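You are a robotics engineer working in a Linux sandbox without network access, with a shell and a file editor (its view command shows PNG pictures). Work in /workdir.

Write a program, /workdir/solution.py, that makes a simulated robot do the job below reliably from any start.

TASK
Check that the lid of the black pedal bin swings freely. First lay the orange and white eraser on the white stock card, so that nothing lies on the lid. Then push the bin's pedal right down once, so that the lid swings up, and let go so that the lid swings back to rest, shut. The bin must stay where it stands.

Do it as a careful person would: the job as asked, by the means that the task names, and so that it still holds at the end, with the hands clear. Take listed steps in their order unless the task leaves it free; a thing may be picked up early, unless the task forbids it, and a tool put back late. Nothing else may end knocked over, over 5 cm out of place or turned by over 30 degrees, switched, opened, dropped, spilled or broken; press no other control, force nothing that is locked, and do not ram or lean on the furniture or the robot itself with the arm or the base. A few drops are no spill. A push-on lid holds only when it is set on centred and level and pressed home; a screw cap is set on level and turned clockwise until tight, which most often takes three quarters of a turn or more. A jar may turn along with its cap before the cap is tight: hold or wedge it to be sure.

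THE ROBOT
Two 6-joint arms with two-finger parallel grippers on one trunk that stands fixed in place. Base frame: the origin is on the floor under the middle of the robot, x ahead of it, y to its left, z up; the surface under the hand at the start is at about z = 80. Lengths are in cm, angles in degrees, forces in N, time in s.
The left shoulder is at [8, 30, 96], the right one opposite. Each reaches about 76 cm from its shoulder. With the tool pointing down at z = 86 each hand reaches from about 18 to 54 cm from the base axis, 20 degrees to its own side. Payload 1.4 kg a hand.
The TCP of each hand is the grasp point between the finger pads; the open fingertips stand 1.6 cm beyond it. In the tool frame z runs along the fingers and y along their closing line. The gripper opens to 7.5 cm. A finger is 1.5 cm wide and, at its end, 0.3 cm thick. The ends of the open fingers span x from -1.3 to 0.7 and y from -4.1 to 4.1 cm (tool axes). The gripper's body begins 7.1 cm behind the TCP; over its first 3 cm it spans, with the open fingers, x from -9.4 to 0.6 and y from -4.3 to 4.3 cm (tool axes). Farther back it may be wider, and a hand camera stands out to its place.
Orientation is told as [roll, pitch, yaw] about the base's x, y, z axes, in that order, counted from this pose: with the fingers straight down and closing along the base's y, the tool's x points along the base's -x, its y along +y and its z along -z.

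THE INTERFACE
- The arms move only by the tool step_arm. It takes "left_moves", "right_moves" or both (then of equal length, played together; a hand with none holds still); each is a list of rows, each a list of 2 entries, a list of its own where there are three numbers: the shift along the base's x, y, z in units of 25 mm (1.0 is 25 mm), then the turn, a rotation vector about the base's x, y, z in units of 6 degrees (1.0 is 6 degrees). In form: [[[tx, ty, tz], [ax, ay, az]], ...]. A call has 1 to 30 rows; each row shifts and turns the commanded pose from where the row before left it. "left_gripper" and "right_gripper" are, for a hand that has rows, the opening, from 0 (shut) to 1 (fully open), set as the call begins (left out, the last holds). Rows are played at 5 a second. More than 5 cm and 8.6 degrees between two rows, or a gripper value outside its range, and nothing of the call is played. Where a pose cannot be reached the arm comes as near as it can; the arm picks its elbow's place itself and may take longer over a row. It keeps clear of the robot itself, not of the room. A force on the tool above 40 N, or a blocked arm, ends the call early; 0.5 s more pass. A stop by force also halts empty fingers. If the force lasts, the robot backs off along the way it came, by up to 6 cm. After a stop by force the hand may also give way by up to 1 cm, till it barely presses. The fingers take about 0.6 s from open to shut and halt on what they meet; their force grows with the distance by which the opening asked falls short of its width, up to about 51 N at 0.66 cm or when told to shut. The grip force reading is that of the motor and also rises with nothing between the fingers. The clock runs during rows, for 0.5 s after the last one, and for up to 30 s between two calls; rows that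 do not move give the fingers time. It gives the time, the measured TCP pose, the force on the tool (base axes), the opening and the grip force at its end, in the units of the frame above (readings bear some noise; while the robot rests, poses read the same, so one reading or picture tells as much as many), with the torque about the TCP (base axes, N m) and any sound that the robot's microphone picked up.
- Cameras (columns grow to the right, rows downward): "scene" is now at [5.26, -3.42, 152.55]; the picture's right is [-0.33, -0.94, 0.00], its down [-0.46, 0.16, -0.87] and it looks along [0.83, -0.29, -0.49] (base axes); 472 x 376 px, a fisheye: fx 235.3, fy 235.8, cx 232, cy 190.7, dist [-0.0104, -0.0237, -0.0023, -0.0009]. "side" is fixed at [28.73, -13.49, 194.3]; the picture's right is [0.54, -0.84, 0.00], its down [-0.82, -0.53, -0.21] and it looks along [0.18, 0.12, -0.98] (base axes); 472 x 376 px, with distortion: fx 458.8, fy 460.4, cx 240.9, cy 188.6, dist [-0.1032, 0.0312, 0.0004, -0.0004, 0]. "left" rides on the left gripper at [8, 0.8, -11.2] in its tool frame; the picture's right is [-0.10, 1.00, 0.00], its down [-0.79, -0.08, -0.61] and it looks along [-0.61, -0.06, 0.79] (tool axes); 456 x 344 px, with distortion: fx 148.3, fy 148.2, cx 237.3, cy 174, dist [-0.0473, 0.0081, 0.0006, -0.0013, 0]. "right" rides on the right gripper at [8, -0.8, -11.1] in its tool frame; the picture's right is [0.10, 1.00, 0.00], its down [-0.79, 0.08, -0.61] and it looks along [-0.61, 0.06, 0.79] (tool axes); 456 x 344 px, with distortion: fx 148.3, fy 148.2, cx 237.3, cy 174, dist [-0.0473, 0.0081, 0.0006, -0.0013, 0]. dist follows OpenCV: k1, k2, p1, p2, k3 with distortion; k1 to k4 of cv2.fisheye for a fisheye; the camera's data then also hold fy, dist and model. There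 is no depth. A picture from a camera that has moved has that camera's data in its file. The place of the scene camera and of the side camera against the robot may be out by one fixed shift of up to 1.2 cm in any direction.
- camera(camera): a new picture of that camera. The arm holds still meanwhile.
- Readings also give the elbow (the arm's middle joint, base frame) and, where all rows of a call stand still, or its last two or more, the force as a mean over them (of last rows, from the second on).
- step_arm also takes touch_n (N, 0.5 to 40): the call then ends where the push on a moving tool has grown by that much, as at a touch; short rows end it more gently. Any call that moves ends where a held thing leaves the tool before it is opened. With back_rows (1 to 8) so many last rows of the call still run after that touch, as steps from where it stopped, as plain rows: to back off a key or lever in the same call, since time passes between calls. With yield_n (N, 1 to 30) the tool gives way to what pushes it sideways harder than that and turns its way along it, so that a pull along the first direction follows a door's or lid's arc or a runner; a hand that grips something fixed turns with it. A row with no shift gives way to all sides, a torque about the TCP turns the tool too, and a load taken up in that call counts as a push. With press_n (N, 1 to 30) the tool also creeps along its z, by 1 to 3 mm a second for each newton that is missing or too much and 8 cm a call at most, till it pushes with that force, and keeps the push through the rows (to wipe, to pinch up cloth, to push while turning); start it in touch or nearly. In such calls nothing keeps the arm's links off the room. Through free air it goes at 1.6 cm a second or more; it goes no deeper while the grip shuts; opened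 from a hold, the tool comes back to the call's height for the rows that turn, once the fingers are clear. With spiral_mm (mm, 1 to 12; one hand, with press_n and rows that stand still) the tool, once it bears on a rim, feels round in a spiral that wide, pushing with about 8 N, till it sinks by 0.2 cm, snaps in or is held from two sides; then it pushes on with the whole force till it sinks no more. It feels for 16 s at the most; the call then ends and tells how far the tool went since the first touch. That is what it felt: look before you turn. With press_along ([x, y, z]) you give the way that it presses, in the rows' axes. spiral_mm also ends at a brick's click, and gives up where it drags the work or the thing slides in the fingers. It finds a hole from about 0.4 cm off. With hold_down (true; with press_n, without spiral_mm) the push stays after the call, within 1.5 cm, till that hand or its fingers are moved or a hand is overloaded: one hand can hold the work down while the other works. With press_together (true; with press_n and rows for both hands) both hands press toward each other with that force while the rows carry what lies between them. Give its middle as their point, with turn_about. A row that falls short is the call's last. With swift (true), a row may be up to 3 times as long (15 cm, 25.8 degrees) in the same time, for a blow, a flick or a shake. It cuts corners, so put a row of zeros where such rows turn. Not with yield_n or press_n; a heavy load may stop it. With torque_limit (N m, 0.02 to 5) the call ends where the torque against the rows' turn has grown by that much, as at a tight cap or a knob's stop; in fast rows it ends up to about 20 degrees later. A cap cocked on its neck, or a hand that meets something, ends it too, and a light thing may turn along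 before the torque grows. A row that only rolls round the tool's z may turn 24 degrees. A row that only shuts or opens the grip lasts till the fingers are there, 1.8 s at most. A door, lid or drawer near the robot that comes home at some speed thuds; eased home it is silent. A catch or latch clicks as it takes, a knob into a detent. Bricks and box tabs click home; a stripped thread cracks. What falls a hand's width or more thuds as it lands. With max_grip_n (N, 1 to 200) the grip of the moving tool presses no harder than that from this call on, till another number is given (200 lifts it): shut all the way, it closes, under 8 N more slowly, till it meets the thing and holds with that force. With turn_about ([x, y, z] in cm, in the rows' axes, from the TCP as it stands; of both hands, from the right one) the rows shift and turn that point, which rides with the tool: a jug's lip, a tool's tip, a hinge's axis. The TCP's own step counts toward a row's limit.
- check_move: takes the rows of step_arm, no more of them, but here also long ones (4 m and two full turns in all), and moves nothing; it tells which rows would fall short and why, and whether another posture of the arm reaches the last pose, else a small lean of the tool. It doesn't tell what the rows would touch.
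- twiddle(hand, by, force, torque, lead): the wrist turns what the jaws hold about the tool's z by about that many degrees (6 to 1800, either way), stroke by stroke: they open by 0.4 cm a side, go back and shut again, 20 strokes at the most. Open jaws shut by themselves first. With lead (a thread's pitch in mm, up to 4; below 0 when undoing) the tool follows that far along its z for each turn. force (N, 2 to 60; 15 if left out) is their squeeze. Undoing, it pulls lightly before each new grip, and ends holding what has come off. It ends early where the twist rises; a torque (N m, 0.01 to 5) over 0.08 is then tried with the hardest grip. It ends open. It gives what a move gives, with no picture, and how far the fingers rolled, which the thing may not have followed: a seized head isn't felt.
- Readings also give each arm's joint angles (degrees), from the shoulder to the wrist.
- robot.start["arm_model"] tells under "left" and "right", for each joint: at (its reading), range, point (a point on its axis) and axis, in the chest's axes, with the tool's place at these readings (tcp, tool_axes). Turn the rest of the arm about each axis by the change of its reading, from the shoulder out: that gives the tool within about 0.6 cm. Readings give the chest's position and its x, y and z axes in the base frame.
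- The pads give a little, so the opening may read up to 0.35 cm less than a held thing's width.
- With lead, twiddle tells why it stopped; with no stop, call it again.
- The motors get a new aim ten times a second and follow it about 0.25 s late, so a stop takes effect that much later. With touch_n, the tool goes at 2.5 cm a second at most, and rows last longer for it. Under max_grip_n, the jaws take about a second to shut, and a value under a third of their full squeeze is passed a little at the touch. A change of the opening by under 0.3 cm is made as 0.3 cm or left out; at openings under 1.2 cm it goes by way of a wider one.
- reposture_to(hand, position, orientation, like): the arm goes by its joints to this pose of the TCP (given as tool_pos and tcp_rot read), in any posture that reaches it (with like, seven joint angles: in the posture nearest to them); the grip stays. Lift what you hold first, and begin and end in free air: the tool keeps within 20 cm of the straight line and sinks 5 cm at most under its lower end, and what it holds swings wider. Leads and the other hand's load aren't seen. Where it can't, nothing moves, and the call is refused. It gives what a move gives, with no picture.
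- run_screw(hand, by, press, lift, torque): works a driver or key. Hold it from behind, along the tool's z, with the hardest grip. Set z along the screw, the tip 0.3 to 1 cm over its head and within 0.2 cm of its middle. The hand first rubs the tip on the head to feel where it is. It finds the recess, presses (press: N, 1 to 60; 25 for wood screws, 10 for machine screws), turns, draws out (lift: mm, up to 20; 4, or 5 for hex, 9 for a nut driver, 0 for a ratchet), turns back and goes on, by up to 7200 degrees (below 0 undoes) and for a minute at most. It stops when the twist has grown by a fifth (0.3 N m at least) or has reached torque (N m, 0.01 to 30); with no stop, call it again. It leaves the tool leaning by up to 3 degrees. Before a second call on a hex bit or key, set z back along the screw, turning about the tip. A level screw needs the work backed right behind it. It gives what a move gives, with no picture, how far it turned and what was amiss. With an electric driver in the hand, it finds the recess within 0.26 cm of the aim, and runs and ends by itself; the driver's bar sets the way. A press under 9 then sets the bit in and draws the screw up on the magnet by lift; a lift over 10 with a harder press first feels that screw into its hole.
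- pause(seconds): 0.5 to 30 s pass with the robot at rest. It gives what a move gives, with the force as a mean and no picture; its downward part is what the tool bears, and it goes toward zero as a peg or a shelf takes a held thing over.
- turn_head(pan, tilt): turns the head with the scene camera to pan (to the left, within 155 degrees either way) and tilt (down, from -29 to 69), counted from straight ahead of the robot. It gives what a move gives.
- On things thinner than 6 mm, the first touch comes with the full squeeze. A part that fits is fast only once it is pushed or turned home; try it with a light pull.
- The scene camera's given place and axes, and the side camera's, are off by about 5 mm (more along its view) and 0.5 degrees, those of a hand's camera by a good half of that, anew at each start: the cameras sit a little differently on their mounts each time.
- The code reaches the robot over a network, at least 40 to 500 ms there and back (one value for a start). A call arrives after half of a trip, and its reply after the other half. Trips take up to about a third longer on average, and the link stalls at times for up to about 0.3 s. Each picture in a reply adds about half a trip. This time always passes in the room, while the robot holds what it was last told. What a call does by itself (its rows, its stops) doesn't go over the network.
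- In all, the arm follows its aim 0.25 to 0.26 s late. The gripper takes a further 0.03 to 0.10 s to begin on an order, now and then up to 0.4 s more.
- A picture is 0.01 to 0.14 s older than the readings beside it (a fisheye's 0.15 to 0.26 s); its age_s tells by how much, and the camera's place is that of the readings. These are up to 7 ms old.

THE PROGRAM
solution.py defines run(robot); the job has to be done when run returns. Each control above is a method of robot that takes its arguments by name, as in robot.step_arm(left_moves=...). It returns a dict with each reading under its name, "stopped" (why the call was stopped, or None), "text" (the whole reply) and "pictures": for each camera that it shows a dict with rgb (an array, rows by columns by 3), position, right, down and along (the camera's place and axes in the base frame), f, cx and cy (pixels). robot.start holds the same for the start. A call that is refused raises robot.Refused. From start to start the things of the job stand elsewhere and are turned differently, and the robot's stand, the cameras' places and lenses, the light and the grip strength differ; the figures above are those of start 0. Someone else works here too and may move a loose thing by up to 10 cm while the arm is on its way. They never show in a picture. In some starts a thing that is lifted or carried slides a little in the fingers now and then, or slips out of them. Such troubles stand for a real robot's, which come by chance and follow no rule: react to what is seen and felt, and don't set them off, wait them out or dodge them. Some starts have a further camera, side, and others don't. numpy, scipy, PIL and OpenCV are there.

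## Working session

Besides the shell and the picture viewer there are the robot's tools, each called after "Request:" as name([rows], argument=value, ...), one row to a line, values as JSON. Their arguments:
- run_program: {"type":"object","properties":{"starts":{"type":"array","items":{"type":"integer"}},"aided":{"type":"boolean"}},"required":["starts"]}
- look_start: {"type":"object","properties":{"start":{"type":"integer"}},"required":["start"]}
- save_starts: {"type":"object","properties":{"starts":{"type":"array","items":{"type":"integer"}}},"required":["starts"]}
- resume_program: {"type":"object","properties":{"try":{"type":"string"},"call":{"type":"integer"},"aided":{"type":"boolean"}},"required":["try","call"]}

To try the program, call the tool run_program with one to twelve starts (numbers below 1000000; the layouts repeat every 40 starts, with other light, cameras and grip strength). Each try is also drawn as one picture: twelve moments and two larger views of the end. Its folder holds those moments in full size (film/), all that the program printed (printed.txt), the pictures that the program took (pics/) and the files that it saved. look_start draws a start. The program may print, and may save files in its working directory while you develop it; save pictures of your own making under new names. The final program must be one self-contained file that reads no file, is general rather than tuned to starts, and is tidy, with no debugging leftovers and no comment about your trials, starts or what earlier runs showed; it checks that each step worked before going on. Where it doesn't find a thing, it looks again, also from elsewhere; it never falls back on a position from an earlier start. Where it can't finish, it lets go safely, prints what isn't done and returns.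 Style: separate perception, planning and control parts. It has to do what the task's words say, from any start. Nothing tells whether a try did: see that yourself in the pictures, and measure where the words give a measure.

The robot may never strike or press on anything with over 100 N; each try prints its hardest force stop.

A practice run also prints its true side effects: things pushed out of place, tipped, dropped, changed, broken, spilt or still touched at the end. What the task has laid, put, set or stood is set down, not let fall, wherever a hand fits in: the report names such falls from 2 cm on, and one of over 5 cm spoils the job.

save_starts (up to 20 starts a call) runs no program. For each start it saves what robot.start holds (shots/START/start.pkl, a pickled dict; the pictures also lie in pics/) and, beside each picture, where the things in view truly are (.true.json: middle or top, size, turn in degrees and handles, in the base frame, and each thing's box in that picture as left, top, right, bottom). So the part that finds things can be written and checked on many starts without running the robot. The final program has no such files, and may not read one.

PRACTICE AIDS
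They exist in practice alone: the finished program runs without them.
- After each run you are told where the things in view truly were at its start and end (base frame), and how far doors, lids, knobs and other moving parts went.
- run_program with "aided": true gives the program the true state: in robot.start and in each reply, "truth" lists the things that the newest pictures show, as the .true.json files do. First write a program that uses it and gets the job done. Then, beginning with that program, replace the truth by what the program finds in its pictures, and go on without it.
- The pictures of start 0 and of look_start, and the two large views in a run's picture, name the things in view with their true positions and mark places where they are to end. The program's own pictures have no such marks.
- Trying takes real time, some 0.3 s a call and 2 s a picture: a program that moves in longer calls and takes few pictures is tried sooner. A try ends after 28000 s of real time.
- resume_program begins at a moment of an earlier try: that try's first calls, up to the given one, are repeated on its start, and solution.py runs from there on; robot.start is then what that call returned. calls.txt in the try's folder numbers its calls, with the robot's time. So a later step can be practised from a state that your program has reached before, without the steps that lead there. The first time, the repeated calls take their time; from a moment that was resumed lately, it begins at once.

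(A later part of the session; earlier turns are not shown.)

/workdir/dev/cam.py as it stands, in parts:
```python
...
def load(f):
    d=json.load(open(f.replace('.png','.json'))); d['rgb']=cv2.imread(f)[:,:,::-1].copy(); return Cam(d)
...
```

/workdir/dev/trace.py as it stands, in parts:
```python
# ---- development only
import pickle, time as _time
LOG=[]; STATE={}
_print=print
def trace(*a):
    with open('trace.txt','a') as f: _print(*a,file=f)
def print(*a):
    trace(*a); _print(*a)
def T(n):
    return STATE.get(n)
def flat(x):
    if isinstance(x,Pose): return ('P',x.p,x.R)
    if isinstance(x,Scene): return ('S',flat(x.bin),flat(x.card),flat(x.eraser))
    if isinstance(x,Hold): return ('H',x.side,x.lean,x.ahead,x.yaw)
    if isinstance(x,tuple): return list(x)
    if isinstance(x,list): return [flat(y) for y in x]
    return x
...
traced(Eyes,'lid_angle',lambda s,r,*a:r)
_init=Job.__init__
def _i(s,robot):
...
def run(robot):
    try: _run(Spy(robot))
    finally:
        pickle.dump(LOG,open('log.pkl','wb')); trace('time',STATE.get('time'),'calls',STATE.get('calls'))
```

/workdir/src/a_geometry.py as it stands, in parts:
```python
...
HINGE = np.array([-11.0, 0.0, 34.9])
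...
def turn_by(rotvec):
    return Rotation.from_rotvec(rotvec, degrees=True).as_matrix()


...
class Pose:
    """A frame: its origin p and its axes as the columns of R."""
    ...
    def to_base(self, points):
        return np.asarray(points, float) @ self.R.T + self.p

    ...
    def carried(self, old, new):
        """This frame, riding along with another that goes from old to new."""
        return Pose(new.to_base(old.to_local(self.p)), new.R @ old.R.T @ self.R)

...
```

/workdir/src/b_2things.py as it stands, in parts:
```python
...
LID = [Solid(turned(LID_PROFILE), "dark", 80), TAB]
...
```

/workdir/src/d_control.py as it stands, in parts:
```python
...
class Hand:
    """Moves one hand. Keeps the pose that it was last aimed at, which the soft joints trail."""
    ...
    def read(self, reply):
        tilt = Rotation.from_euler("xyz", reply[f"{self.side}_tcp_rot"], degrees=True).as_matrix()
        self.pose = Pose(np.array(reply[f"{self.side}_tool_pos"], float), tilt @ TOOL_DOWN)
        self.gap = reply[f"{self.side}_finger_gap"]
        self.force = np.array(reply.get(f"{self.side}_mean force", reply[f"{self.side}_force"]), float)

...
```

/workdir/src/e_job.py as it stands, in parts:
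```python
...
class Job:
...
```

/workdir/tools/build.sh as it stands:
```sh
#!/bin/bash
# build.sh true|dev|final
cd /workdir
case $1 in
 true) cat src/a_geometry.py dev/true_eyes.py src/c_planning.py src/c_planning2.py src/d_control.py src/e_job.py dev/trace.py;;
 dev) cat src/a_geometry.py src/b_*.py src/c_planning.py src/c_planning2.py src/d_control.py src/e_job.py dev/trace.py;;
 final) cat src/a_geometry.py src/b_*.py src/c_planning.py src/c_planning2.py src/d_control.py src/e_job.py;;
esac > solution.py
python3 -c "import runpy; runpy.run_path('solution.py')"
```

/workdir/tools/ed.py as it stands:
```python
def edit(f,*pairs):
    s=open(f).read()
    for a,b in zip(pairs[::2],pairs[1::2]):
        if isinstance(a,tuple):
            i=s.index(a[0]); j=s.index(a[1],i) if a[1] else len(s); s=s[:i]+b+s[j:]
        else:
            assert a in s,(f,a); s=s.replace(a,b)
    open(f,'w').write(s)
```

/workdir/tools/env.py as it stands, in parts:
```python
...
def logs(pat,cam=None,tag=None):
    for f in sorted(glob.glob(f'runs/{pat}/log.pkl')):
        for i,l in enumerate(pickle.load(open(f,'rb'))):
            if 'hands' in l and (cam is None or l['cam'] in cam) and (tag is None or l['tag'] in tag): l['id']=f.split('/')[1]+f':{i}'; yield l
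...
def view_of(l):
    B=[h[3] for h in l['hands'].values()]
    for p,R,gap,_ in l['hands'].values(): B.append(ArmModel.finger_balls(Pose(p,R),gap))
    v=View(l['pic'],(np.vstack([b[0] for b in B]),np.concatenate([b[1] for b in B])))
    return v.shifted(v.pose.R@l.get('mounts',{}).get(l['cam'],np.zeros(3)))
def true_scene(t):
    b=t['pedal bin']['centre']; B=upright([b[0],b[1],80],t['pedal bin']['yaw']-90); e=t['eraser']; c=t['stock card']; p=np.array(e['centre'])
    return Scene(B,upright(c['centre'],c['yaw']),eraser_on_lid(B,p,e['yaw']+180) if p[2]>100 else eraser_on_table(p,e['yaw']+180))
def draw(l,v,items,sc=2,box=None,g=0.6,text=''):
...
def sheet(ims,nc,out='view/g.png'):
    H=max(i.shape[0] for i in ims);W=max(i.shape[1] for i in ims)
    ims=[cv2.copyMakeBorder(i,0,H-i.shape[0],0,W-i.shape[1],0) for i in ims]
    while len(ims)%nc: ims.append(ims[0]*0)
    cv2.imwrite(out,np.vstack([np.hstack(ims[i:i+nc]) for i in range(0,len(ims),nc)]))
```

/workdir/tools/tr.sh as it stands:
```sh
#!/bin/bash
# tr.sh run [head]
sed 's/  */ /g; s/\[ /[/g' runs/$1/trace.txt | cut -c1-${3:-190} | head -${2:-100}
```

```bash
cd /workdir && for s in 12 9 0; do echo "== $s"; tools/tr.sh 020_start$s 70 200; done
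```

```text
== 12
mounts {'left': [-0.05, 0.13, 0.34], 'right': [-0.57, 0.06, 0.45]} True
 8.2 survey bin [61.7 -10.6 80. ] y-180 card [59. 8.7 80. ] y78 er [63.6 -11.2 119.4] y-29 E[61.6, -10.6, 119.5] y150.0 t4 C[57.4, 9.2] y-102.0
 8.2 choose_grasp right c5.7 h61 l86 a0.6 L [63. -12.3 119.4] skew -90
 14.5 look_at_lid bin turn [0.9 3.3 0.4] er [62. -10.6 118.8] y-29 E[61.6, -10.6, 119.5] y150.0 t4
 18.1 look_at_eraser bin turn [-0.3 2.7 0.5] er [61.4 -10.7 119. ] y-29 E[61.6, -10.6, 119.5] y150.0 t4
 20.7 look_at_eraser bin turn [-0.2 2.7 0.5] er [61.7 -10.9 119.1] y-29 E[61.6, -10.6, 119.5] y150.0 t4
 34.5 land 0.13 free -0.4 [60.79 -12.24 119.28] lag[0.1 -0.1 0.1] F[-4. -0. -3.] gap 7.49 E[61.6, -10.6, 119.5] y150.0 t4
 34.5 straddle_eraser right c5.6 h61 l86 a0.6 L [61.1 -11.9 119.1]
 38.0 grip (0.0, 9) gap 6.17 E[61.6, -10.6, 119.5] y150.0 t4
 41.2 grip (0.0, 25) gap 6.14 E[61.6, -10.6, 119.5] y150.0 t4
 43.9 rise gap 6.14 E[55.4, -12.4, 125.8] y150.0 t5
 50.2 look_at_card card [57.4 9.3 79.5] y78 tilt 39 a0.6 E[46.7, 4.9, 88.4] y106.0 t45 C[57.4, 9.2] y-102.0
 62.1 grip (0.0, 2) gap 6.17 E[57.8, 9.8, 81.4] y107.0 t58
 68.2 land 1.90 free 0.4 [57.47 9.38 82.9 ] lag[0.7 0.5 0.6] F[-2. -1. -1.] gap 6.17 E[58.1, 10.0, 81.3] y107.0 t56
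 71.1 grip (1.0,) gap 7.46 E[57.1, 9.7, 80.7] y107.0 t0
 74.1 rise gap 7.46 E[57.1, 9.7, 80.7] y107.0 t0
 74.1 release_on h17 l42 c2.4 [57.4 9.3 80.6] E[57.1, 9.7, 80.7] y107.0 t0 C[57.4, 9.2] y-102.0
 79.5 survey bin [61.7 -10.6 80. ] y-180 card [59. 8.7 80. ] y77 er [57.9 9.2 80.6] y-45 E[57.1, 9.7, 80.7] y107.0 t0 C[57.4, 9.2] y-102.0
 79.5 choose_grasp left c0.1 h-45 l36 a-0.6 W [58.1 9. 81.6] skew 0
 85.8 look_at_eraser bin turn [-0. 0. 0.2] er [57.5 8.7 79.8] y-71 E[57.1, 9.7, 80.7] y107.0 t0
 87.9 look_at_eraser bin turn [-0. 0. 0.2] er [57.4 8.7 80.1] y-71 E[57.1, 9.7, 80.7] y107.0 t0
 99.2 land 0.60 free 0.5 [58.13 8.15 81.7 ] lag[0.5 -0.2 1.1] F[-7. 3. 2.] gap 7.49 E[57.2, 9.6, 80.7] y107.0 t0
 99.2 straddle_eraser left c0.7 h-53 l30 a-0.7 W [57.7 8.3 81.1]
 106.1 grip (0.0, 9) gap 2.15 E[57.0, 9.7, 80.7] y124.0 t0
 109.4 grip (0.0, 25) gap 2.11 E[57.0, 9.7, 80.7] y124.0 t0
 112.1 rise gap 2.11 E[54.6, 12.9, 86.8] y124.0 t1
 114.7 look_at_card card [58.8 9.6 80.1] y80 tilt 2 a-2.3 E[50.8, 12.0, 86.4] y166.0 t3 C[58.8, 9.6] y-102.0
 124.0 grip (0.0, 2) gap 2.15 E[59.2, 9.7, 81.5] y167.0 t10
 135.2 land 0.10 free 0.6 [61.88 8.98 81.76] lag[0.6 -0.5 0.8] F[-4. 2. 0.] gap 2.15 E[59.9, 9.5, 80.7] y167.0 t0
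 138.1 grip (0.6066666666666667,) gap 4.55 E[59.9, 9.5, 80.7] y167.0 t0
 141.0 rise gap 4.55 E[59.9, 9.5, 80.7] y167.0 t0
 141.0 release_on h-11 l36 c1.0 [58.8 9.6 80.6] E[59.9, 9.5, 80.7] y167.0 t0 C[58.8, 9.6] y-102.0
 144.6 survey bin [61.8 -10.6 80. ] y-180 card [60.4 9.1 80. ] y78 er [61.7 8.4 80.6] y9 E[59.9, 9.5, 80.7] y167.0 t0 C[58.8, 9.6] y-102.0
 152.8 look_at_pedal [45.3 -10.4 84.6] turn [1.7 1.4 0.7]
 156.9 look_at_pedal [45.5 -10.7 84.7] turn [2.2 1.7 0.7]
 171.9 land -0.66 free 0.4 [45.32 -10.39 85.55] lag[0.3 0.1 0.9] F[-2. 1. 5.] gap 0.0 E[59.9, 9.5, 80.7] y167.0 t0
 !! 183.9 None click []
 188.0 press 2.78 [45.36 -10.32 82.77] lag[0.4 0.2 4.1] F[-7. 0. 19.] gap 0.0 pedal 6.5
 188.0 lid_angle 69
 !! 195.1 None thud []
 204.5 lid_angle 0
 204.5 survey bin [61.8 -10.6 80. ] y-179 card [60.4 9.1 80. ] y78 er [61.7 8.5 80.6] y9 E[59.9, 9.5, 80.7] y167.0 t0 C[58.8, 9.6] y-102.0
Done: the eraser lies on the card, and the lid swung up and fell shut again.
time 204.5 calls 94
== 9
mounts {'left': [0.06, 0.36, 0.16], 'right': [-0.12, 0.17, -0.47]} True
 8.3 survey bin [60.8 -10.2 80. ] y180 card [67.5 15.1 80. ] y93 er [62.6 -10.4 119.4] y-2 E[61.7, -10.2, 119.5] y178.0 t4 C[66.5, 15.3] y-88.0
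 8.3 choose_grasp right c3.3 h25 l77 a0.7 W [61.3 -10.6 119.8] skew 27
 14.3 look_at_lid bin turn [-2.2 0.3 -0.1] er [62.7 -9.7 119.6] y-2 E[61.7, -10.2, 119.5] y178.0 t4
 17.5 look_at_eraser bin turn [-2.9 1.4 -0.1] er [62.5 -10. 119.8] y-1 E[61.7, -10.2, 119.5] y178.0 t4
 19.9 look_at_eraser bin turn [-2.4 1.9 -0.1] er [62. -10.2 119.6] y-1 E[61.7, -10.2, 119.5] y178.0 t4
 32.3 land 0.26 free -0.7 [59.99 -11.08 120.12] lag[-0.1 0.1 -0. ] F[-4. -1. -5.] gap 7.5 E[61.7, -10.2, 119.5] y178.0 t4
 32.3 straddle_eraser right c3.0 h17 l83 a1.3 W [60.3 -11.1 119.9]
 38.9 grip (0.0, 9) gap 2.16 E[62.2, -10.3, 119.4] y-163.0 t4
 41.5 grip (0.0, 25) gap 2.14 E[62.2, -10.3, 119.4] y-163.0 t4
 44.0 rise gap 2.12 E[58.6, -11.6, 125.3] y-163.0 t7
 56.9 grip (0.0, 2) gap 2.18 E[43.3, 11.1, 82.7] y-133.0 t47
 66.1 land 0.40 free 0.7 [42.17 10.35 81.92] lag[0.7 0.5 0.9] F[-0. -1. 1.] gap 2.18 E[43.7, 11.6, 80.7] y-133.0 t2
 68.8 grip (0.6106666666666667,) gap 4.57 E[43.7, 11.6, 80.6] y-133.0 t0
 71.3 rise gap 4.57 E[43.7, 11.6, 80.6] y-133.0 t0
 71.3 release_on h48 l42 c1.6 [42.8 10.8 80.6] E[43.7, 11.6, 80.6] y-133.0 t0 C[66.5, 15.3] y-88.0
 75.8 survey bin [60.9 -10.2 80. ] y-180 card [67.6 15.2 80. ] y93 er [44.5 11.5 80.6] y45 E[43.7, 11.6, 80.6] y-133.0 t0 C[66.5, 15.3] y-88.0
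 75.8 choose_grasp left c0.6 h45 l12 a-1.1 W [45.2 12.2 81.7] skew 0
 81.6 look_at_eraser bin turn [-0. 0. 0.] er [44.2 11.1 80.3] y47 E[43.7, 11.6, 80.6] y-133.0 t0
 83.5 look_at_eraser bin turn [-0. 0. 0.] er [40.7 4.8 80.2] y47 E[40.6, 5.6, 80.6] y-133.0 t0
 90.3 look_at_eraser bin turn [-0. 0. 0.] er [40.7 5. 80.5] y48 E[40.6, 5.6, 80.6] y-133.0 t0
 98.8 land 0.41 free 0.2 [41.6 5.76 81.91] lag[0.2 -0.3 0.8] F[0. -2. 2.] gap 7.5 E[40.6, 5.6, 80.6] y-133.0 t0
 98.8 straddle_eraser left c0.8 h48 l6 a-1.2 W [41.5 5.8 81.5]
 105.4 grip (0.0, 9) gap 2.16 E[40.9, 5.2, 80.6] y-133.0 t0
 108.5 grip (0.0, 25) gap 2.14 E[40.9, 5.2, 80.6] y-133.0 t0
 110.8 rise gap 2.14 E[39.2, 6.2, 87.0] y-133.0 t0
 115.6 look_at_card card [67.1 15. 80.9] y93 tilt -57 a-1.2 E[64.6, 15.8, 88.7] y165.0 t37 C[66.5, 15.3] y-88.0
 124.2 grip (0.0, 2) gap 2.18 E[65.3, 15.7, 84.9] y165.0 t45
 129.1 land 3.71 free -0.9 [67.81 14.79 86.03] lag[-0.2 -0.1 -0.4] F[-6. 2. -1.] gap 2.18 E[67.7, 15.2, 83.2] y165.0 t47
 131.8 grip (0.6106666666666667,) gap 4.57 E[68.5, 15.0, 80.7] y165.0 t0
 134.1 rise gap 4.57 E[68.5, 15.0, 80.7] y165.0 t0
 134.1 release_on h-14 l48 c2.9 [67.1 15. 80.6] E[68.5, 15.0, 80.7] y165.0 t0 C[66.5, 15.3] y-88.0
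 138.1 survey bin [60.8 -10.2 80. ] y-180 card [67.5 15.2 80. ] y92 er [69.8 15.3 80.6] y-29 E[68.5, 15.0, 80.7] y165.0 t0 C[66.5, 15.3] y-88.0
 138.1 choose_grasp left c1.3 h-20 l42 a0.1 W [69.3 15.4 81.5] skew 9
 145.1 look_at_eraser bin turn [-0. 0. 0.] er [70. 13.6 80.5] y-14 E[68.5, 15.0, 80.7] y165.0 t0
 147.0 look_at_eraser bin turn [-0. 0. 0.] er [70.7 13.6 80.6] y-18 E[68.5, 15.0, 80.7] y165.0 t0
 165.9 land 0.90 free 1.0 [71.19 13.6 82.4 ] lag[0.9 -0.4 1.6] F[-14. 4. 2.] gap 7.48 E[68.4, 15.0, 80.7] y165.0 t0
 165.9 straddle_eraser left c1.3 h-18 l42 a0.1 W [70.1 13.8 81.5]
 172.6 grip (0.0, 9) gap 2.14 E[68.4, 15.0, 80.7] y163.0 t0
 175.7 grip (0.0, 25) gap 2.12 E[68.4, 15.0, 80.7] y163.0 t0
 178.1 rise gap 2.12 E[66.4, 15.5, 86.7] y163.0 t1
 179.7 look_at_card card [66.8 14.7 80.9] y93 tilt 5 a-3.0 E[64.1, 16.4, 86.6] y167.0 t8 C[66.5, 15.3] y-88.0
 188.7 grip (0.0, 2) gap 2.18 E[66.4, 15.5, 81.2] y167.0 t2
 195.6 land 0.18 free 0.7 [69.76 13.93 82.55] lag[0.8 -0.1 0.9] F[-3. 1. 0.] gap 2.18 E[67.0, 15.3, 80.7] y167.0 t0
 198.4 grip (0.6106666666666667,) gap 4.57 E[67.0, 15.3, 80.7] y167.0 t0
 200.8 rise gap 4.57 E[67.0, 15.3, 80.7] y167.0 t0
 200.8 release_on h-14 l48 c1.2 [66.8 14.7 80.6] E[67.0, 15.3, 80.7] y167.0 t0 C[66.9, 15.2] y-88.0
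 205.0 survey bin [60.9 -10.2 80. ] y-180 card [67.9 15. 80. ] y91 er [68.5 15.7 80.6] y-29 E[67.0, 15.3, 80.7] y167.0 t0 C[66.9, 15.2] y-88.0
 213.6 look_at_pedal [45.5 -10.9 85.9] turn [-0.8 -1.1 -1.3]
 218.5 look_at_pedal [45.6 -10.9 85.9] turn [-0.6 -1.2 -0.9]
 228.6 land -0.47 free -0.4 [44.98 -10.57 86.93] lag[0.1 -0.1 0.1] F[3. -5. 1.] gap 0.0 E[67.0, 15.3, 80.7] y167.0 t0
 !! 249.2 None click []
 251.7 press 2.92 [45.33 -11.04 84.01] lag[0.5 -0.6 6.2] F[-7. 3. 17.] gap 0.0 pedal 6.5
 251.7 lid_angle 66
 !! 258.7 None thud []
 269.1 lid_angle 0
 269.1 survey bin [60.9 -10.2 80. ] y-180 card [67.9 15. 80. ] y91 er [68.5 15.6 80.6] y-29 E[67.0, 15.3, 80.7] y167.0 t0 C[66.9, 15.2] y-88.0
Done: the eraser lies on the card, and the lid swung up and fell shut again.
time 269.1 calls 125
== 0
mounts {'left': [0.18, -0.15, 0.04], 'right': [-0.3, -0.15, 0.03]} True
 8.5 survey bin [60.2 -10.1 80. ] y180 card [57. 16. 80.] y70 er [58.2 -8.6 119.4] y-24 E[58.0, -8.6, 119.4] y155.0 t4 C[57.1, 16.0] y-111.0
 8.5 choose_grasp left c1.1 h-24 l86 a0.2 W [57.3 -8.8 119.3] skew -0
 15.4 look_at_lid bin turn [1.3 3.2 -0.1] er [59. -9. 118.7] y-24 E[58.0, -8.6, 119.4] y155.0 t4
 19.4 look_at_eraser bin turn [2. 4.2 0. ] er [59. -8.4 119. ] y-23 E[58.0, -8.6, 119.4] y155.0 t4
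 22.0 look_at_eraser bin turn [1.4 3.3 0.2] er [59.5 -8.2 119.2] y-23 E[58.0, -8.6, 119.4] y155.0 t4
 31.7 land -0.03 free -0.3 [58.3 -8.45 119.15] lag[0. -0.3 0.2] F[-2. 2. -2.] gap 7.5 E[58.0, -8.6, 119.4] y155.0 t4
 31.7 straddle_eraser left c1.4 h-23 l89 a0.8 W [58. -8.2 119.2]
 38.7 grip (0.0, 9) gap 2.18 E[57.8, -8.9, 119.4] y157.0 t4
 42.0 grip (0.0, 25) gap 2.13 E[57.8, -8.9, 119.4] y157.0 t4
 44.5 rise gap 2.13 E[54.7, -7.4, 124.9] y157.0 t2
 50.3 look_at_card card [57.2 16. 79.7] y69 tilt 44 a0.7 E[56.5, 15.7, 91.2] y164.0 t44 C[57.1, 16.0] y-111.0
 59.3 grip (0.0, 2) gap 2.2 E[57.2, 15.8, 84.6] y165.0 t43
 69.1 land 0.07 free 0.6 [57.39 16.1 81.27] lag[1.3 -0.4 0.7] F[0. -1. -1.] gap 2.2 E[57.3, 15.8, 81.2] y166.0 t9
 72.0 grip (0.6133333333333333,) gap 4.58 E[57.3, 15.8, 80.7] y165.0 t0
 74.5 rise gap 4.58 E[57.2, 15.8, 80.7] y165.0 t0
 74.5 release_on h-15 l42 c2.1 [57.2 16. 80.6] E[57.2, 15.8, 80.7] y165.0 t0 C[57.0, 15.9] y-111.0
 78.0 survey bin [60.2 -10.1 80. ] y-180 card [57. 16.1 80. ] y71 er [57.4 16.2 80.6] y-28 E[57.2, 15.8, 80.7] y165.0 t0 C[57.0, 15.9] y-111.0
 85.6 look_at_pedal [45.8 -9. 85.5] turn [1.9 -0.9 1. ]
 88.5 look_at_pedal [45.7 -9.3 85.5] turn [1.8 -1.1 1.5]
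 103.0 land -0.68 free 0.7 [45.59 -9.02 86.36] lag[0. 0.1 1.3] F[-1. 2. 6.] gap 0.0 E[57.2, 15.8, 80.7] y165.0 t0
 !! 115.3 None click []
 118.1 press 2.77 [45.58 -8.91 83.59] lag[0. 0.2 4. ] F[-6. 1. 19.] gap 0.0 pedal 6.5
 118.1 lid_angle 66
 !! 125.4 None thud []
 134.4 lid_angle 0
 134.4 survey bin [60.3 -10.1 80. ] y-180 card [57. 16. 80.] y71 er [57.4 16.1 80.6] y-27 E[57.2, 15.8, 80.7] y165.0 t0 C[57.0, 15.9] y-111.0
Done: the eraser lies on the card, and the lid swung up and fell shut again.
time 134.4 calls 58
```

View /workdir/runs/020_start12/film.png

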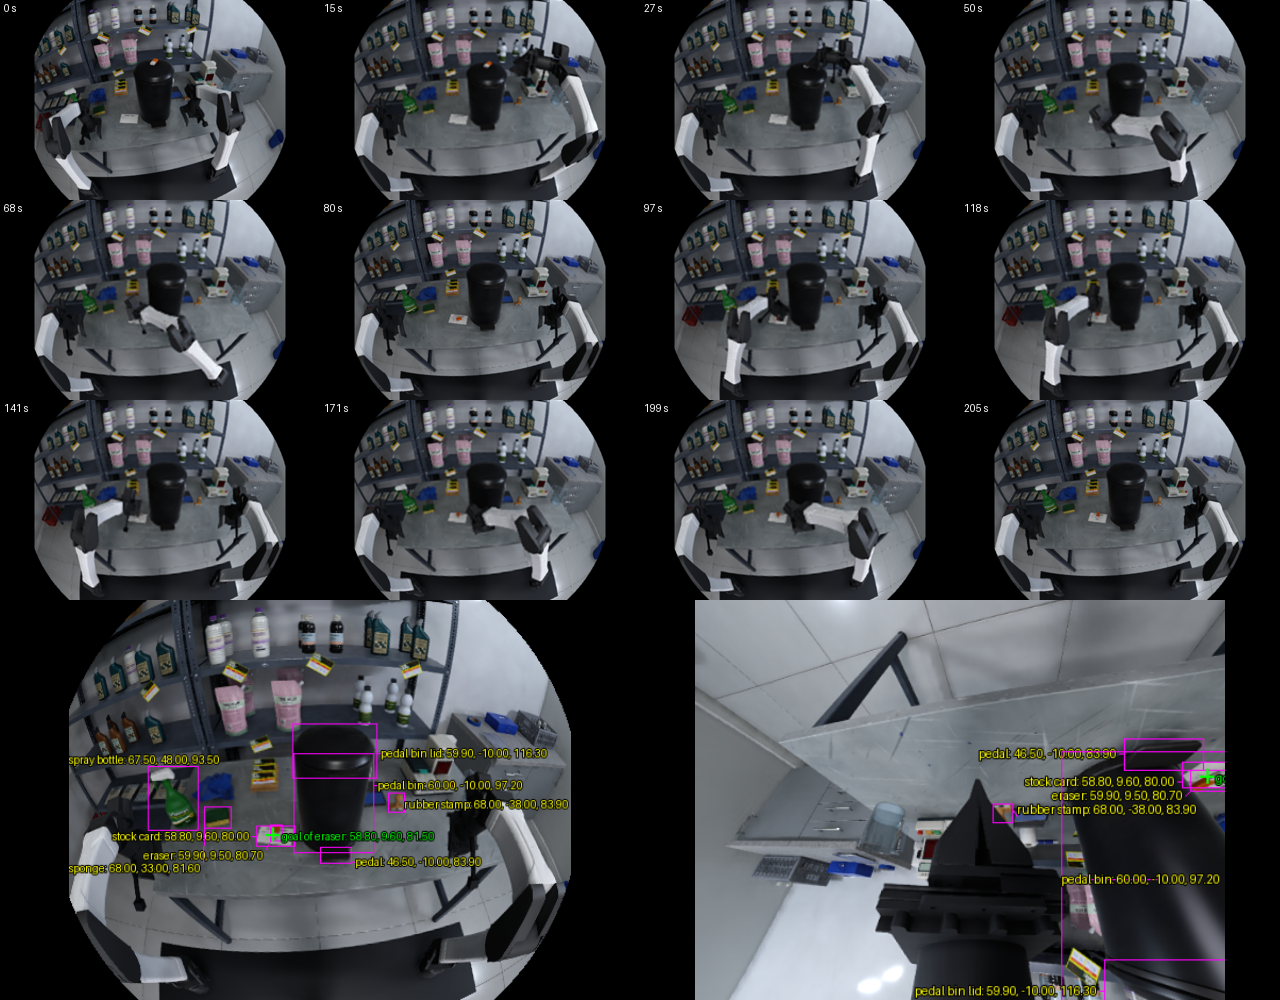

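```bash
cd /workdir && cat tools/env.py | head -60; python3 - <<'E'
import pickle
for s in (12,9,0,3,7,13):
    L=pickle.load(open(f'runs/020_start{s}/log.pkl','rb'))
    for i,e in enumerate(L):
        if e['tag']=='lid_angle': print(s,i,e['truth'].get('pedal bin lid'),e['seen'])
E
tail -5 runs/011_start0/printed.txt; ls runs/011_start0 runs/020_start12; grep -n "" runs/020_start12/calls.txt | tail -30 | cut -c1-200
```

```text
import os; os.environ['OMP_NUM_THREADS']=os.environ['OPENBLAS_NUM_THREADS']='1'
import sys,pickle,glob,time,json; sys.path[:0]=['dev','tools']
for f in ['src/a_geometry.py']+sorted(glob.glob('src/b_*.py'))+['src/c_planning.py','src/c_planning2.py']: exec(compile(open(f).read(),f,'exec'))
np.set_printoptions(precision=2,suppress=True,linewidth=170)
def logs(pat,cam=None,tag=None):
    for f in sorted(glob.glob(f'runs/{pat}/log.pkl')):
        for i,l in enumerate(pickle.load(open(f,'rb'))):
            if 'hands' in l and (cam is None or l['cam'] in cam) and (tag is None or l['tag'] in tag): l['id']=f.split('/')[1]+f':{i}'; yield l
def unflat(x):
    if isinstance(x,list): return [unflat(y) for y in x]
    if isinstance(x,tuple): return Pose(*x[1:]) if x[0]=='P' else Hold(*x[1:]) if x[0]=='H' else Scene(*map(unflat,x[1:]))
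    return x
def view_of(l):
    B=[h[3] for h in l['hands'].values()]
    for p,R,gap,_ in l['hands'].values(): B.append(ArmModel.finger_balls(Pose(p,R),gap))
    v=View(l['pic'],(np.vstack([b[0] for b in B]),np.concatenate([b[1] for b in B])))
    return v.shifted(v.pose.R@l.get('mounts',{}).get(l['cam'],np.zeros(3)))
def true_scene(t):
    b=t['pedal bin']['centre']; B=upright([b[0],b[1],80],t['pedal bin']['yaw']-90); e=t['eraser']; c=t['stock card']; p=np.array(e['centre'])
    return Scene(B,upright(c['centre'],c['yaw']),eraser_on_lid(B,p,e['yaw']+180) if p[2]>100 else eraser_on_table(p,e['yaw']+180))
def draw(l,v,items,sc=2,box=None,g=0.6,text=''):
    rgb=l['pic']['rgb']; x0,y0,x1,y1=box or (0,0,rgb.shape[1],rgb.shape[0])
    pad=cv2.copyMakeBorder((rgb*(0.6+0.4*v.open[...,None])).astype(np.uint8),200,200,200,200,0)
    im=cv2.resize((255*(pad[y0+200:y1+200,x0+200:x1+200,::-1]/255.)**g).astype(np.uint8),None,fx=sc,fy=sc,interpolation=cv2.INTER_CUBIC)
    for solids,pose,col in items:
        if pose is None: continue
        for u in (Outline.of(solids,pose,v).in_picture(v,pose)[0]-[x0,y0]+0.5)*sc-0.5:
            if np.abs(u).max()<4000: cv2.circle(im,tuple(int(round(a*8)) for a in u),8,col,-1,cv2.LINE_AA,3)
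    cv2.putText(im,text or l['id'],(3,12),0,0.45,(0,255,255),1)
    return im
def sheet(ims,nc,out='view/g.png'):
    H=max(i.shape[0] for i in ims);W=max(i.shape[1] for i in ims)
    ims=[cv2.copyMakeBorder(i,0,H-i.shape[0],0,W-i.shape[1],0) for i in ims]
    while len(ims)%nc: ims.append(ims[0]*0)
    cv2.imwrite(out,np.vstack([np.hstack(ims[i:i+nc]) for i in range(0,len(ims),nc)]))
12 13 {'name': 'pedal bin lid', 'centre': [62.1, -10.0, 121.7], 'handles': [[51.0, -10.0, 126.7]], 'moves': 'turns', 'axis': [0.0, 1.0, 0.0], 'pivot': [71.0, -10.0, 114.9], 'now': 29.9, 'shut_open': [0.0, 94.0]} ['eraser', 'stock card', 'pedal', 'pedal bin', 'ink pad', 'rubber stamp', 'spray bottle trigger', 'spray bottle', 'sponge']
12 14 {'name': 'pedal bin lid', 'centre': [59.9, -10.0, 116.3], 'handles': [[47.8, -10.0, 115.1]], 'moves': 'turns', 'axis': [0.0, 1.0, 0.0], 'pivot': [71.0, -10.0, 114.9], 'now': -0.0, 'shut_open': [0.0, 94.0]} ['eraser', 'stock card', 'pedal', 'spray bottle trigger', 'spray bottle', 'rubber stamp', 'sponge', 'pedal bin', 'pedal bin lid']
9 17 {'name': 'pedal bin lid', 'centre': [63.0, -10.0, 122.7], 'handles': [[52.6, -10.0, 129.0]], 'moves': 'turns', 'axis': [0.0, 1.0, 0.0], 'pivot': [71.0, -10.0, 114.9], 'now': 36.9, 'shut_open': [0.0, 94.0]} ['eraser', 'stock card', 'pedal', 'pedal bin', 'ink pad', 'rubber stamp']
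9 18 {'name': 'pedal bin lid', 'centre': [59.9, -10.0, 116.3], 'handles': [[47.8, -10.0, 115.1]], 'moves': 'turns', 'axis': [0.0, 1.0, 0.0], 'pivot': [71.0, -10.0, 114.9], 'now': -0.0, 'shut_open': [0.0, 94.0]} ['eraser', 'stock card', 'pedal', 'spray bottle trigger', 'spray bottle', 'rubber stamp', 'sponge', 'pedal bin', 'pedal bin lid']
0 9 {'name': 'pedal bin lid', 'centre': [62.9, -10.0, 122.6], 'handles': [[52.4, -10.0, 128.8]], 'moves': 'turns', 'axis': [0.0, 1.0, 0.0], 'pivot': [71.0, -10.0, 114.9], 'now': 36.2, 'shut_open': [0.0, 94.0]} ['eraser', 'stock card', 'pedal', 'pedal bin', 'ink pad', 'rubber stamp', 'spray bottle trigger', 'spray bottle', 'sponge']
0 10 {'name': 'pedal bin lid', 'centre': [59.9, -10.0, 116.3], 'handles': [[47.8, -10.0, 115.1]], 'moves': 'turns', 'axis': [0.0, 1.0, 0.0], 'pivot': [71.0, -10.0, 114.9], 'now': -0.0, 'shut_open': [0.0, 94.0]} ['eraser', 'stock card', 'pedal', 'spray bottle trigger', 'spray bottle', 'rubber stamp', 'sponge', 'pedal bin', 'pedal bin lid']
3 9 {'name': 'pedal bin lid', 'centre': [63.4, -5.0, 123.1], 'handles': [[53.4, -5.0, 130.0]], 'moves': 'turns', 'axis': [0.0, 1.0, 0.0], 'pivot': [71.0, -5.0, 114.9], 'now': 40.0, 'shut_open': [0.0, 94.0]} ['eraser', 'stock card', 'pedal', 'pedal bin', 'ink pad', 'rubber stamp']
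3 10 {'name': 'pedal bin lid', 'centre': [59.9, -5.0, 116.3], 'handles': [[47.8, -5.0, 115.1]], 'moves': 'turns', 'axis': [0.0, 1.0, 0.0], 'pivot': [71.0, -5.0, 114.9], 'now': -0.0, 'shut_open': [0.0, 94.0]} ['eraser', 'stock card', 'pedal', 'spray bottle trigger', 'spray bottle', 'sponge', 'rubber stamp']
7 18 {'name': 'pedal bin lid', 'centre': [61.0, -15.0, 124.9], 'handles': [[53.4, -15.0, 134.3]], 'moves': 'turns', 'axis': [0.0, 1.0, 0.0], 'pivot': [66.0, -15.0, 114.9], 'now': 56.4, 'shut_open': [0.0, 94.0]} ['eraser', 'stock card', 'pedal', 'pedal bin', 'rubber stamp', 'ink pad']
7 19 {'name': 'pedal bin lid', 'centre': [54.9, -15.0, 116.3], 'handles': [[42.8, -15.0, 115.1]], 'moves': 'turns', 'axis': [0.0, 1.0, 0.0], 'pivot': [66.0, -15.0, 114.9], 'now': -0.0, 'shut_open': [0.0, 94.0]} ['eraser', 'stock card', 'pedal', 'spray bottle trigger', 'spray bottle', 'pedal bin', 'rubber stamp', 'pedal bin lid', 'sponge', 'ink pad']
13 25 {'name': 'pedal bin lid', 'centre': [64.6, -15.0, 124.1], 'handles': [[55.6, -15.0, 132.2]], 'moves': 'turns', 'axis': [0.0, 1.0, 0.0], 'pivot': [71.0, -15.0, 114.9], 'now': 47.7, 'shut_open': [0.0, 94.0]} ['eraser', 'stock card', 'pedal', 'pedal bin', 'ink pad', 'rubber stamp', 'spray bottle trigger', 'spray bottle', 'sponge']
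13 26 {'name': 'pedal bin lid', 'centre': [59.9, -15.0, 116.3], 'handles': [[47.8, -15.0, 115.1]], 'moves': 'turns', 'axis': [0.0, 1.0, 0.0], 'pivot': [71.0, -15.0, 114.9], 'now': -0.0, 'shut_open': [0.0, 94.0]} ['eraser', 'stock card', 'pedal', 'spray bottle trigger', 'spray bottle', 'pedal bin', 'pedal bin lid', 'rubber stamp', 'sponge']
Done: the eraser lies on the card, and the lid swung up and fell shut again.
runs/011_start0:
calls.txt
film
film.png
log.pkl
pics
printed.txt
solution.py
trace.txt

runs/020_start12:
calls.txt
film
film.png
log.pkl
pics
printed.txt
solution.py
trace.txt
91:91 160.4 s step_arm
92:92 161.8 s step_arm
93:93 162.9 s step_arm
94:94 164.0 s step_arm
95:95 165.1 s step_arm
96:96 166.3 s step_arm
97:97 167.4 s step_arm
98:98 168.6 s step_arm
99:99 169.7 s step_arm
100:100 170.8 s step_arm
101:101 171.9 s step_arm
102:102 173.2 s step_arm
103:103 174.6 s step_arm
104:104 175.9 s step_arm
105:105 177.2 s step_arm
106:106 178.6 s step_arm
107:107 179.9 s step_arm
108:108 181.2 s step_arm
109:109 182.6 s step_arm
110:110 183.9 s step_arm
111:111 185.3 s step_arm
112:112 186.6 s step_arm
113:113 188.0 s step_arm
114:114 188.2 s camera
115:115 195.1 s step_arm
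116:116 197.9 s step_arm
117:117 199.2 s step_arm
118:118 204.5 s step_arm
119:119 204.7 s camera
120:120 205.2 s camera
```

```bash
cd /workdir && python3 - <<'E'
exec(open('tools/env.py').read())
ims=[]
for s in (12,0,7):
    l=next(logs(f'020_start{s}',tag=['lid_angle']))
    v=view_of(l); b=true_scene(l['truth']).bin; hinge=b.to_base(HINGE)
    f=lambda a:b.carried(Pose(hinge, np.eye(3)), Pose(hinge, turn_by(-a * b.R[:, 1])))
    ims.append(draw(l,v,[(LID,f(66),(0,255,0)),(LID,f(30),(0,0,255))],sc=2,box=(130,0,370,260)))
sheet(ims,3)
E
```

```text
(no output)
```

View /workdir/view/g.png

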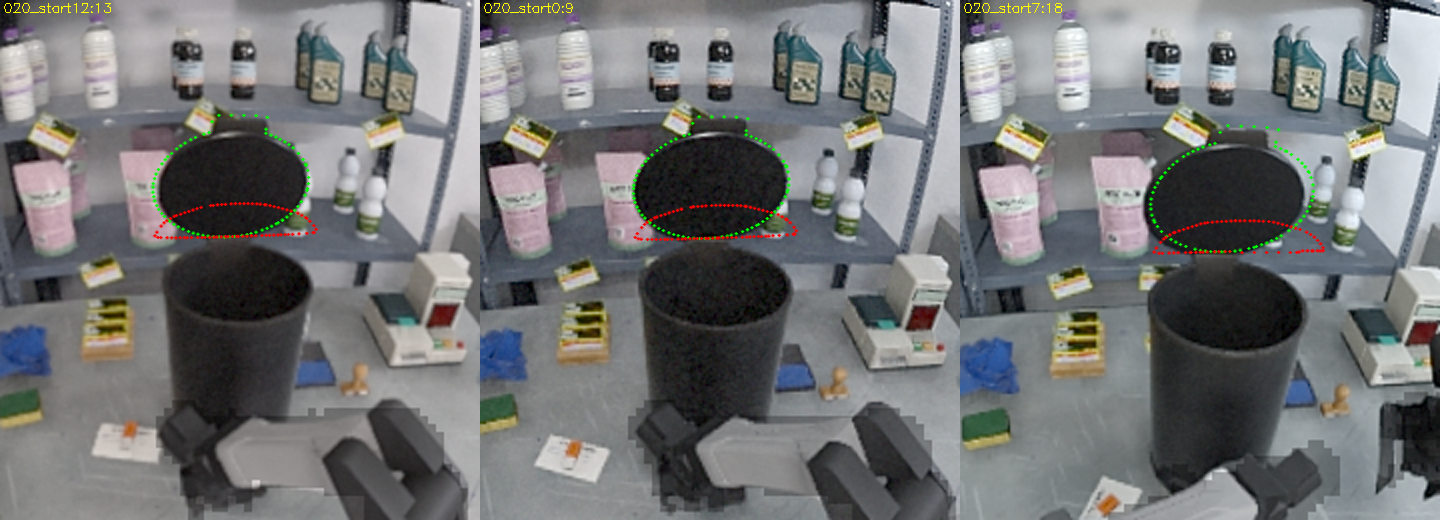

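```bash
cd /workdir && for s in 7 13; do echo "== $s"; tools/tr.sh 020_start$s 70 170 | grep -v "look_at_pedal\|lid_angle\|!!\|grip (0.0, 9"; done
```

```text
== 7
mounts {'left': [-0.06, -0.36, -0.23], 'right': [0.05, -0.04, 0.24]} True
 7.5 survey bin [55.2 -13.7 80. ] y-180 card [44.7 5.5 80. ] y154 er [58.1 -12.4 119.3] y-84 E[57.8, -13.4, 119.4] y99.0 t4 C[44.4, 4.0] y-26.0
 7.5 choose_grasp left c3.3 h-66 l89 a1.4 W [57. -10.8 119.3] skew 18
 14.0 look_at_lid bin turn [0.9 -2.1 0.7] er [58.2 -14.6 120.9] y-83 E[57.8, -13.4, 119.4] y99.0 t4
 16.9 look_at_eraser bin turn [1.3 -1.8 0.6] er [58.2 -14. 121.4] y-82 E[57.8, -13.4, 119.4] y99.0 t4
 18.9 look_at_eraser bin turn [0.8 -1.9 0.5] er [57.8 -13.6 120.8] y-83 E[57.8, -13.4, 119.4] y99.0 t4
 27.4 land 0.29 free 0.3 [56.55 -11.4 121.08] lag[-0. 0.1 0.8] F[-4. 4. -3.] gap 7.5 E[57.8, -13.4, 119.4] y99.0 t4
 27.4 straddle_eraser left c4.8 h-56 l89 a2.1 W SWEEP [56.3 -11.4 120.8]
 33.2 sweep [54.67 -12.44 121.84] lag[-0.3 0.1 0.6] F[-4. 3. -3.] gap 7.5 E[57.6, -14.2, 119.4] y125.0 t4
 35.7 rise gap 7.5 E[57.6, -14.2, 119.4] y125.0 t4
 40.3 survey bin [55.2 -13.7 80. ] y-180 card [44.7 5.5 80. ] y154 er [57.8 -13.2 119.4] y-55 E[57.6, -14.2, 119.4] y125.0 t4 C[44.4, 4.0] y-26.0
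 40.3 choose_grasp left c3.6 h-55 l89 a2.1 W [54.9 -12.9 120.7] skew 0
 46.9 look_at_lid bin turn [3.2 -2.3 0.6] er [57.6 -14.9 120.9] y-54 E[57.6, -14.2, 119.4] y125.0 t4
 49.5 look_at_eraser bin turn [1.9 -1.6 0.5] er [58. -15.1 121.2] y-55 E[57.6, -14.2, 119.4] y125.0 t4
Trying again: the left arm doesn't reach the eraser.
 54.8 survey bin [55.2 -13.7 80. ] y-180 card [44.7 5.5 80. ] y154 er [57.8 -13.2 119.4] y-55 E[57.6, -14.2, 119.4] y125.0 t4 C[44.4, 4.0] y-26.0
 54.8 choose_grasp right c4.8 h35 l68 a0.3 L [57.1 -13.7 119.9] skew -90
 60.0 look_at_lid bin turn [-0.3 0.6 -0. ] er [58.9 -13. 122.1] y-55 E[57.6, -14.2, 119.4] y125.0 t4
 62.7 look_at_eraser bin turn [-1.8 0.7 0.2] er [58.1 -13.3 121.9] y-55 E[57.6, -14.2, 119.4] y125.0 t4
 64.9 look_at_eraser bin turn [-2. 1.2 0.2] er [57.9 -13.4 121.5] y-56 E[57.6, -14.2, 119.4] y125.0 t4
 80.0 land -0.39 free 0.5 [56.78 -14.03 121.54] lag[0. -0. 1.] F[-9. -1. -7.] gap 7.5 E[57.6, -14.2, 119.4] y125.0 t4
 80.0 straddle_eraser right c6.4 h34 l74 a0.4 L [57.1 -13.9 121.9]
 85.4 grip (0.0, 25) gap 6.13 E[57.7, -14.0, 119.4] y123.0 t4
 88.4 rise gap 6.13 E[48.7, -16.7, 126.1] y122.0 t4
 94.4 look_at_card card [43.9 5.7 82. ] y155 tilt 32 a0.4 E[39.7, -0.6, 87.6] y132.0 t27 C[44.4, 4.0] y-26.0
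 103.6 grip (0.0, 2) gap 6.16 E[44.4, 4.4, 83.6] y132.0 t20
 112.7 land 0.02 free 0.1 [43.83 5.7 83.46] lag[0.6 0.4 0.3] F[1. 0. -1.] gap 6.16 E[44.6, 4.7, 81.0] y132.0 t18
 115.2 grip (1.0,) gap 7.48 E[44.6, 4.7, 80.7] y132.0 t0
 117.3 rise gap 7.48 E[44.6, 4.6, 80.7] y132.0 t0
 117.3 release_on h43 l48 c0.9 [43.9 5.7 80.6] E[44.6, 4.6, 80.7] y132.0 t0 C[44.4, 4.0] y-26.0
 122.2 survey bin [55.2 -13.7 80. ] y-180 card [44.6 5.5 80. ] y154 er [45.2 6.3 80.6] y-58 E[44.6, 4.6, 80.7] y132.0 t0 C[44.4, 4.0] y-26.0
 146.8 land -0.42 free 0.5 [39.37 -15.01 86.88] lag[-0.4 0.3 1. ] F[-4. 5. 2.] gap 0.0 E[44.6, 4.6, 80.7] y132.0 t0
 165.4 press 2.96 [39.26 -15.13 83.92] lag[-0.5 0.2 6.1] F[-4. -2. 18.] gap 0.0 pedal 6.5
 181.7 survey bin [55.2 -13.7 80. ] y-180 card [44.6 5.5 80. ] y154 er [45.2 6.3 80.6] y-58 E[44.6, 4.6, 80.7] y132.0 t0 C[44.4, 4.0] y-26.0
Done: the eraser lies on the card, and the lid swung up and fell shut again.
time 181.7 calls 90
== 13
mounts {'left': [-0.02, -0.06, -0.27], 'right': [0.03, -0.19, -0.72]} True
 8.0 survey bin [59.5 -14.9 80. ] y-179 card [51.4 9.9 80. ] y50 er [63.7 -16.3 119.2] y-97 E[63.9, -16.2, 119.3] y89.0 t4 C[52.3, 9.7] y-130.0
 8.0 choose_grasp right c6.1 h56 l86 a0.8 W [63. -17.5 119.3] skew -27
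 14.0 look_at_lid bin turn [-2.7 -3.2 0.5] er [65. -15.8 121.5] y-97 E[63.9, -16.2, 119.3] y89.0 t4
 17.1 look_at_eraser bin turn [-3.2 -3.1 0.6] er [64.5 -15.9 121.5] y-97 E[63.9, -16.2, 119.3] y89.0 t4
 19.4 look_at_eraser bin turn [-2.5 -3.5 0.8] er [64.3 -16.6 120.6] y-97 E[62.0, -13.9, 119.4] y87.0 t4
 32.3 land 1.36 free 0.7 [62.67 -18.8 121.98] lag[-0.3 -0.1 1.1] F[-7. 1. -3.] gap 7.51 E[62.1, -13.8, 119.5] y87.0 t4
 35.4 rise gap 7.51 E[62.0, -13.8, 119.4] y87.0 t4
Trying again: the fingers didn't get down beside the eraser.
 39.3 survey bin [59.5 -14.9 80. ] y-180 card [51.5 9.9 80. ] y50 er [61.9 -13.8 119.4] y-93 E[62.0, -13.8, 119.4] y87.0 t4 C[52.3, 9.7] y-130.0
 39.3 choose_grasp right c7.8 h60 l89 a2.1 W SWEEP [61.4 -16.7 120.5] skew -27
 45.6 look_at_lid bin turn [-2.8 -2.9 0.4] er [63.1 -13.8 120.9] y-93 E[62.0, -13.8, 119.4] y87.0 t4
 48.7 look_at_eraser bin turn [-3.1 -3. 0.4] er [62.5 -13.3 121.5] y-93 E[62.0, -13.8, 119.4] y87.0 t4
 51.1 look_at_eraser bin turn [-2. -3.2 0.4] er [62.5 -13.4 120.9] y-93 E[62.0, -13.8, 119.4] y87.0 t4
 59.7 land 0.43 free -0.5 [61.31 -15.5 121.43] lag[-0.1 -0.2 0.4] F[-6. -0. -4.] gap 7.51 E[62.0, -13.8, 119.4] y87.0 t4
 59.7 straddle_eraser right c7.5 h60 l89 a2.1 W SWEEP [61.2 -15.7 121. ]
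 65.8 sweep [59.55 -14.07 122.38] lag[-0.2 0.2 0.5] F[-8. 1. -5.] gap 7.51 E[61.7, -13.0, 119.4] y71.0 t4
 68.5 rise gap 7.51 E[61.8, -13.0, 119.4] y71.0 t4
 73.8 survey bin [59.4 -14.9 80. ] y-180 card [51.4 9.9 80. ] y50 er [61.7 -13.1 119.3] y-107 E[61.8, -13.0, 119.4] y71.0 t4 C[52.3, 9.7] y-130.0
 73.8 choose_grasp right c6.4 h-17 l80 a0.5 L [61.6 -12.6 120.8] skew -90
 79.2 look_at_lid bin turn [0.7 -0.6 0.4] er [63. -12.7 122.1] y-107 E[61.8, -13.0, 119.4] y71.0 t4
 84.1 look_at_eraser bin turn [-0.5 -2. 0.7] er [62.8 -12.7 121.7] y-108 E[61.8, -13.0, 119.4] y71.0 t4
 86.7 look_at_eraser bin turn [0.9 -3.1 0.7] er [62.7 -12.5 121.2] y-108 E[61.8, -13.0, 119.4] y71.0 t4
 100.2 land 0.44 free -0.4 [60. -15.01 121.8 ] lag[-0. -0.2 0.6] F[-5. -1. -3.] gap 7.51 E[61.8, -13.0, 119.4] y71.0 t4
 100.2 straddle_eraser right c5.8 h54 l83 a2.6 W SWEEP [60.5 -14.9 121.4]
 106.0 sweep [58.66 -13.85 122.74] lag[-0.1 0.1 0.7] F[-6. 0. -4.] gap 7.51 E[61.4, -12.4, 119.4] y58.0 t4
 108.7 rise gap 7.51 E[61.4, -12.4, 119.4] y58.0 t4
 113.2 survey bin [59.6 -15. 80. ] y-180 card [51.5 9.9 80. ] y50 er [61.6 -12.5 119.3] y-121 E[61.4, -12.4, 119.4] y58.0 t4 C[52.3, 9.7] y-130.0
 113.2 choose_grasp right c5.2 h41 l80 a2.6 W SWEEP [60.3 -14.4 121.4] skew -18
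 119.8 look_at_lid bin turn [-1.6 -4. 0.1] er [63.2 -12. 121.9] y-122 E[61.4, -12.4, 119.4] y58.0 t4
 123.6 look_at_eraser bin turn [-2.2 -3.3 0. ] er [62.7 -12.1 121.7] y-122 E[61.4, -12.4, 119.4] y58.0 t4
 126.2 look_at_eraser bin turn [-2.8 -3.7 -0.2] er [62.2 -12.2 120.9] y-122 E[61.4, -12.4, 119.4] y58.0 t4
 139.4 land 0.39 free 1.9 [61.05 -14.61 121.7 ] lag[-0.3 0. 2.3] F[-7. -0. -3.] gap 7.51 E[61.5, -12.3, 119.4] y58.0 t4
 139.4 straddle_eraser right c5.5 h49 l80 a2.0 W [61.2 -14.8 121.3]
 148.6 grip (0.0, 25) gap 2.14 E[63.5, -12.6, 119.4] y49.0 t6
 151.9 rise gap 2.14 E[54.4, -14.8, 126.5] y49.0 t5
 157.9 look_at_card card [52.8 11.6 81.9] y51 tilt 37 a3.6 E[52.4, 8.5, 88.3] y40.0 t42 C[52.3, 9.7] y-130.0
 161.3 look_at_card card [52.9 11.6 82.2] y51 tilt 32 a2.9 E[52.3, 9.3, 88.8] y41.0 t38 C[52.3, 9.7] y-130.0
 170.6 grip (0.0, 2) gap 2.18 E[52.9, 9.9, 82.8] y41.0 t37
 179.7 land -0.04 free 1.0 [50.94 10.01 83.55] lag[0.7 0.5 1.2] F[-1. -2. 0.] gap 2.18 E[53.4, 10.3, 80.8] y41.0 t2
 182.5 grip (0.6106666666666667,) gap 4.59 E[53.5, 10.2, 80.7] y41.0 t0
 184.9 rise gap 4.59 E[53.4, 10.2, 80.7] y41.0 t0
 184.9 release_on h42 l48 c0.9 [52.9 11.6 80.6] E[53.4, 10.2, 80.7] y41.0 t0 C[52.7, 9.5] y-130.0
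 190.0 survey bin [59.4 -14.9 80. ] y-180 card [51.8 9.7 80. ] y50 er [52.5 10.3 80.6] y-144 E[53.4, 10.2, 80.7] y41.0 t0 C[52.7, 9.5] y-130.0
 213.5 land -0.43 free 1.0 [45.49 -14.12 86.8 ] lag[0.1 0.1 1.5] F[-0. 1. 6.] gap 0.0 E[53.4, 10.2, 80.7] y41.0 t0
 227.7 press 2.81 [45.45 -14.03 83.99] lag[0. 0.2 4.2] F[-11. -1. 19.] gap 0.0 pedal 6.5
 243.3 survey bin [59.6 -14.9 80. ] y-180 card [51.8 9.7 80. ] y50 er [52.5 10.3 80.6] y-137 E[53.4, 10.2, 80.7] y41.0 t0 C[52.7, 9.5] y-130.0
Done: the eraser lies on the card, and the lid swung up and fell shut again.
time 243.3 calls 105
```

```bash
cd /workdir && python3 - <<'E'
exec(open('tools/ed.py').read())
edit('dev/trace.py',"LOG=[]; STATE={}","LOG=[]; STATE={}; MOVES=[]",
"_init=Job.__init__","""_play=Hand.play
def _p(s,rows,*a,**k):
    try: _play(s,rows,*a,**k)
    finally: MOVES.append(dict(t=STATE.get('time'),side=s.side,aim=flat(s.aimed),pose=flat(s.pose),gap=s.gap,force=s.force,rows=len(rows),er=T('eraser'),card=T('stock card'),fn=[f.name for f in traceback.extract_stack()[-7:-1] if len(f.name)>2]))
Hand.play=_p
_init=Job.__init__""",
"import pickle, time as _time","import pickle, traceback, time as _time",
"pickle.dump(LOG,open('log.pkl','wb'));","pickle.dump(LOG,open('log.pkl','wb')); pickle.dump(MOVES,open('moves.pkl','wb'));")
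E
tools/build.sh dev; cp -r src /tmp/src_v3
```

```text
(no output)
```

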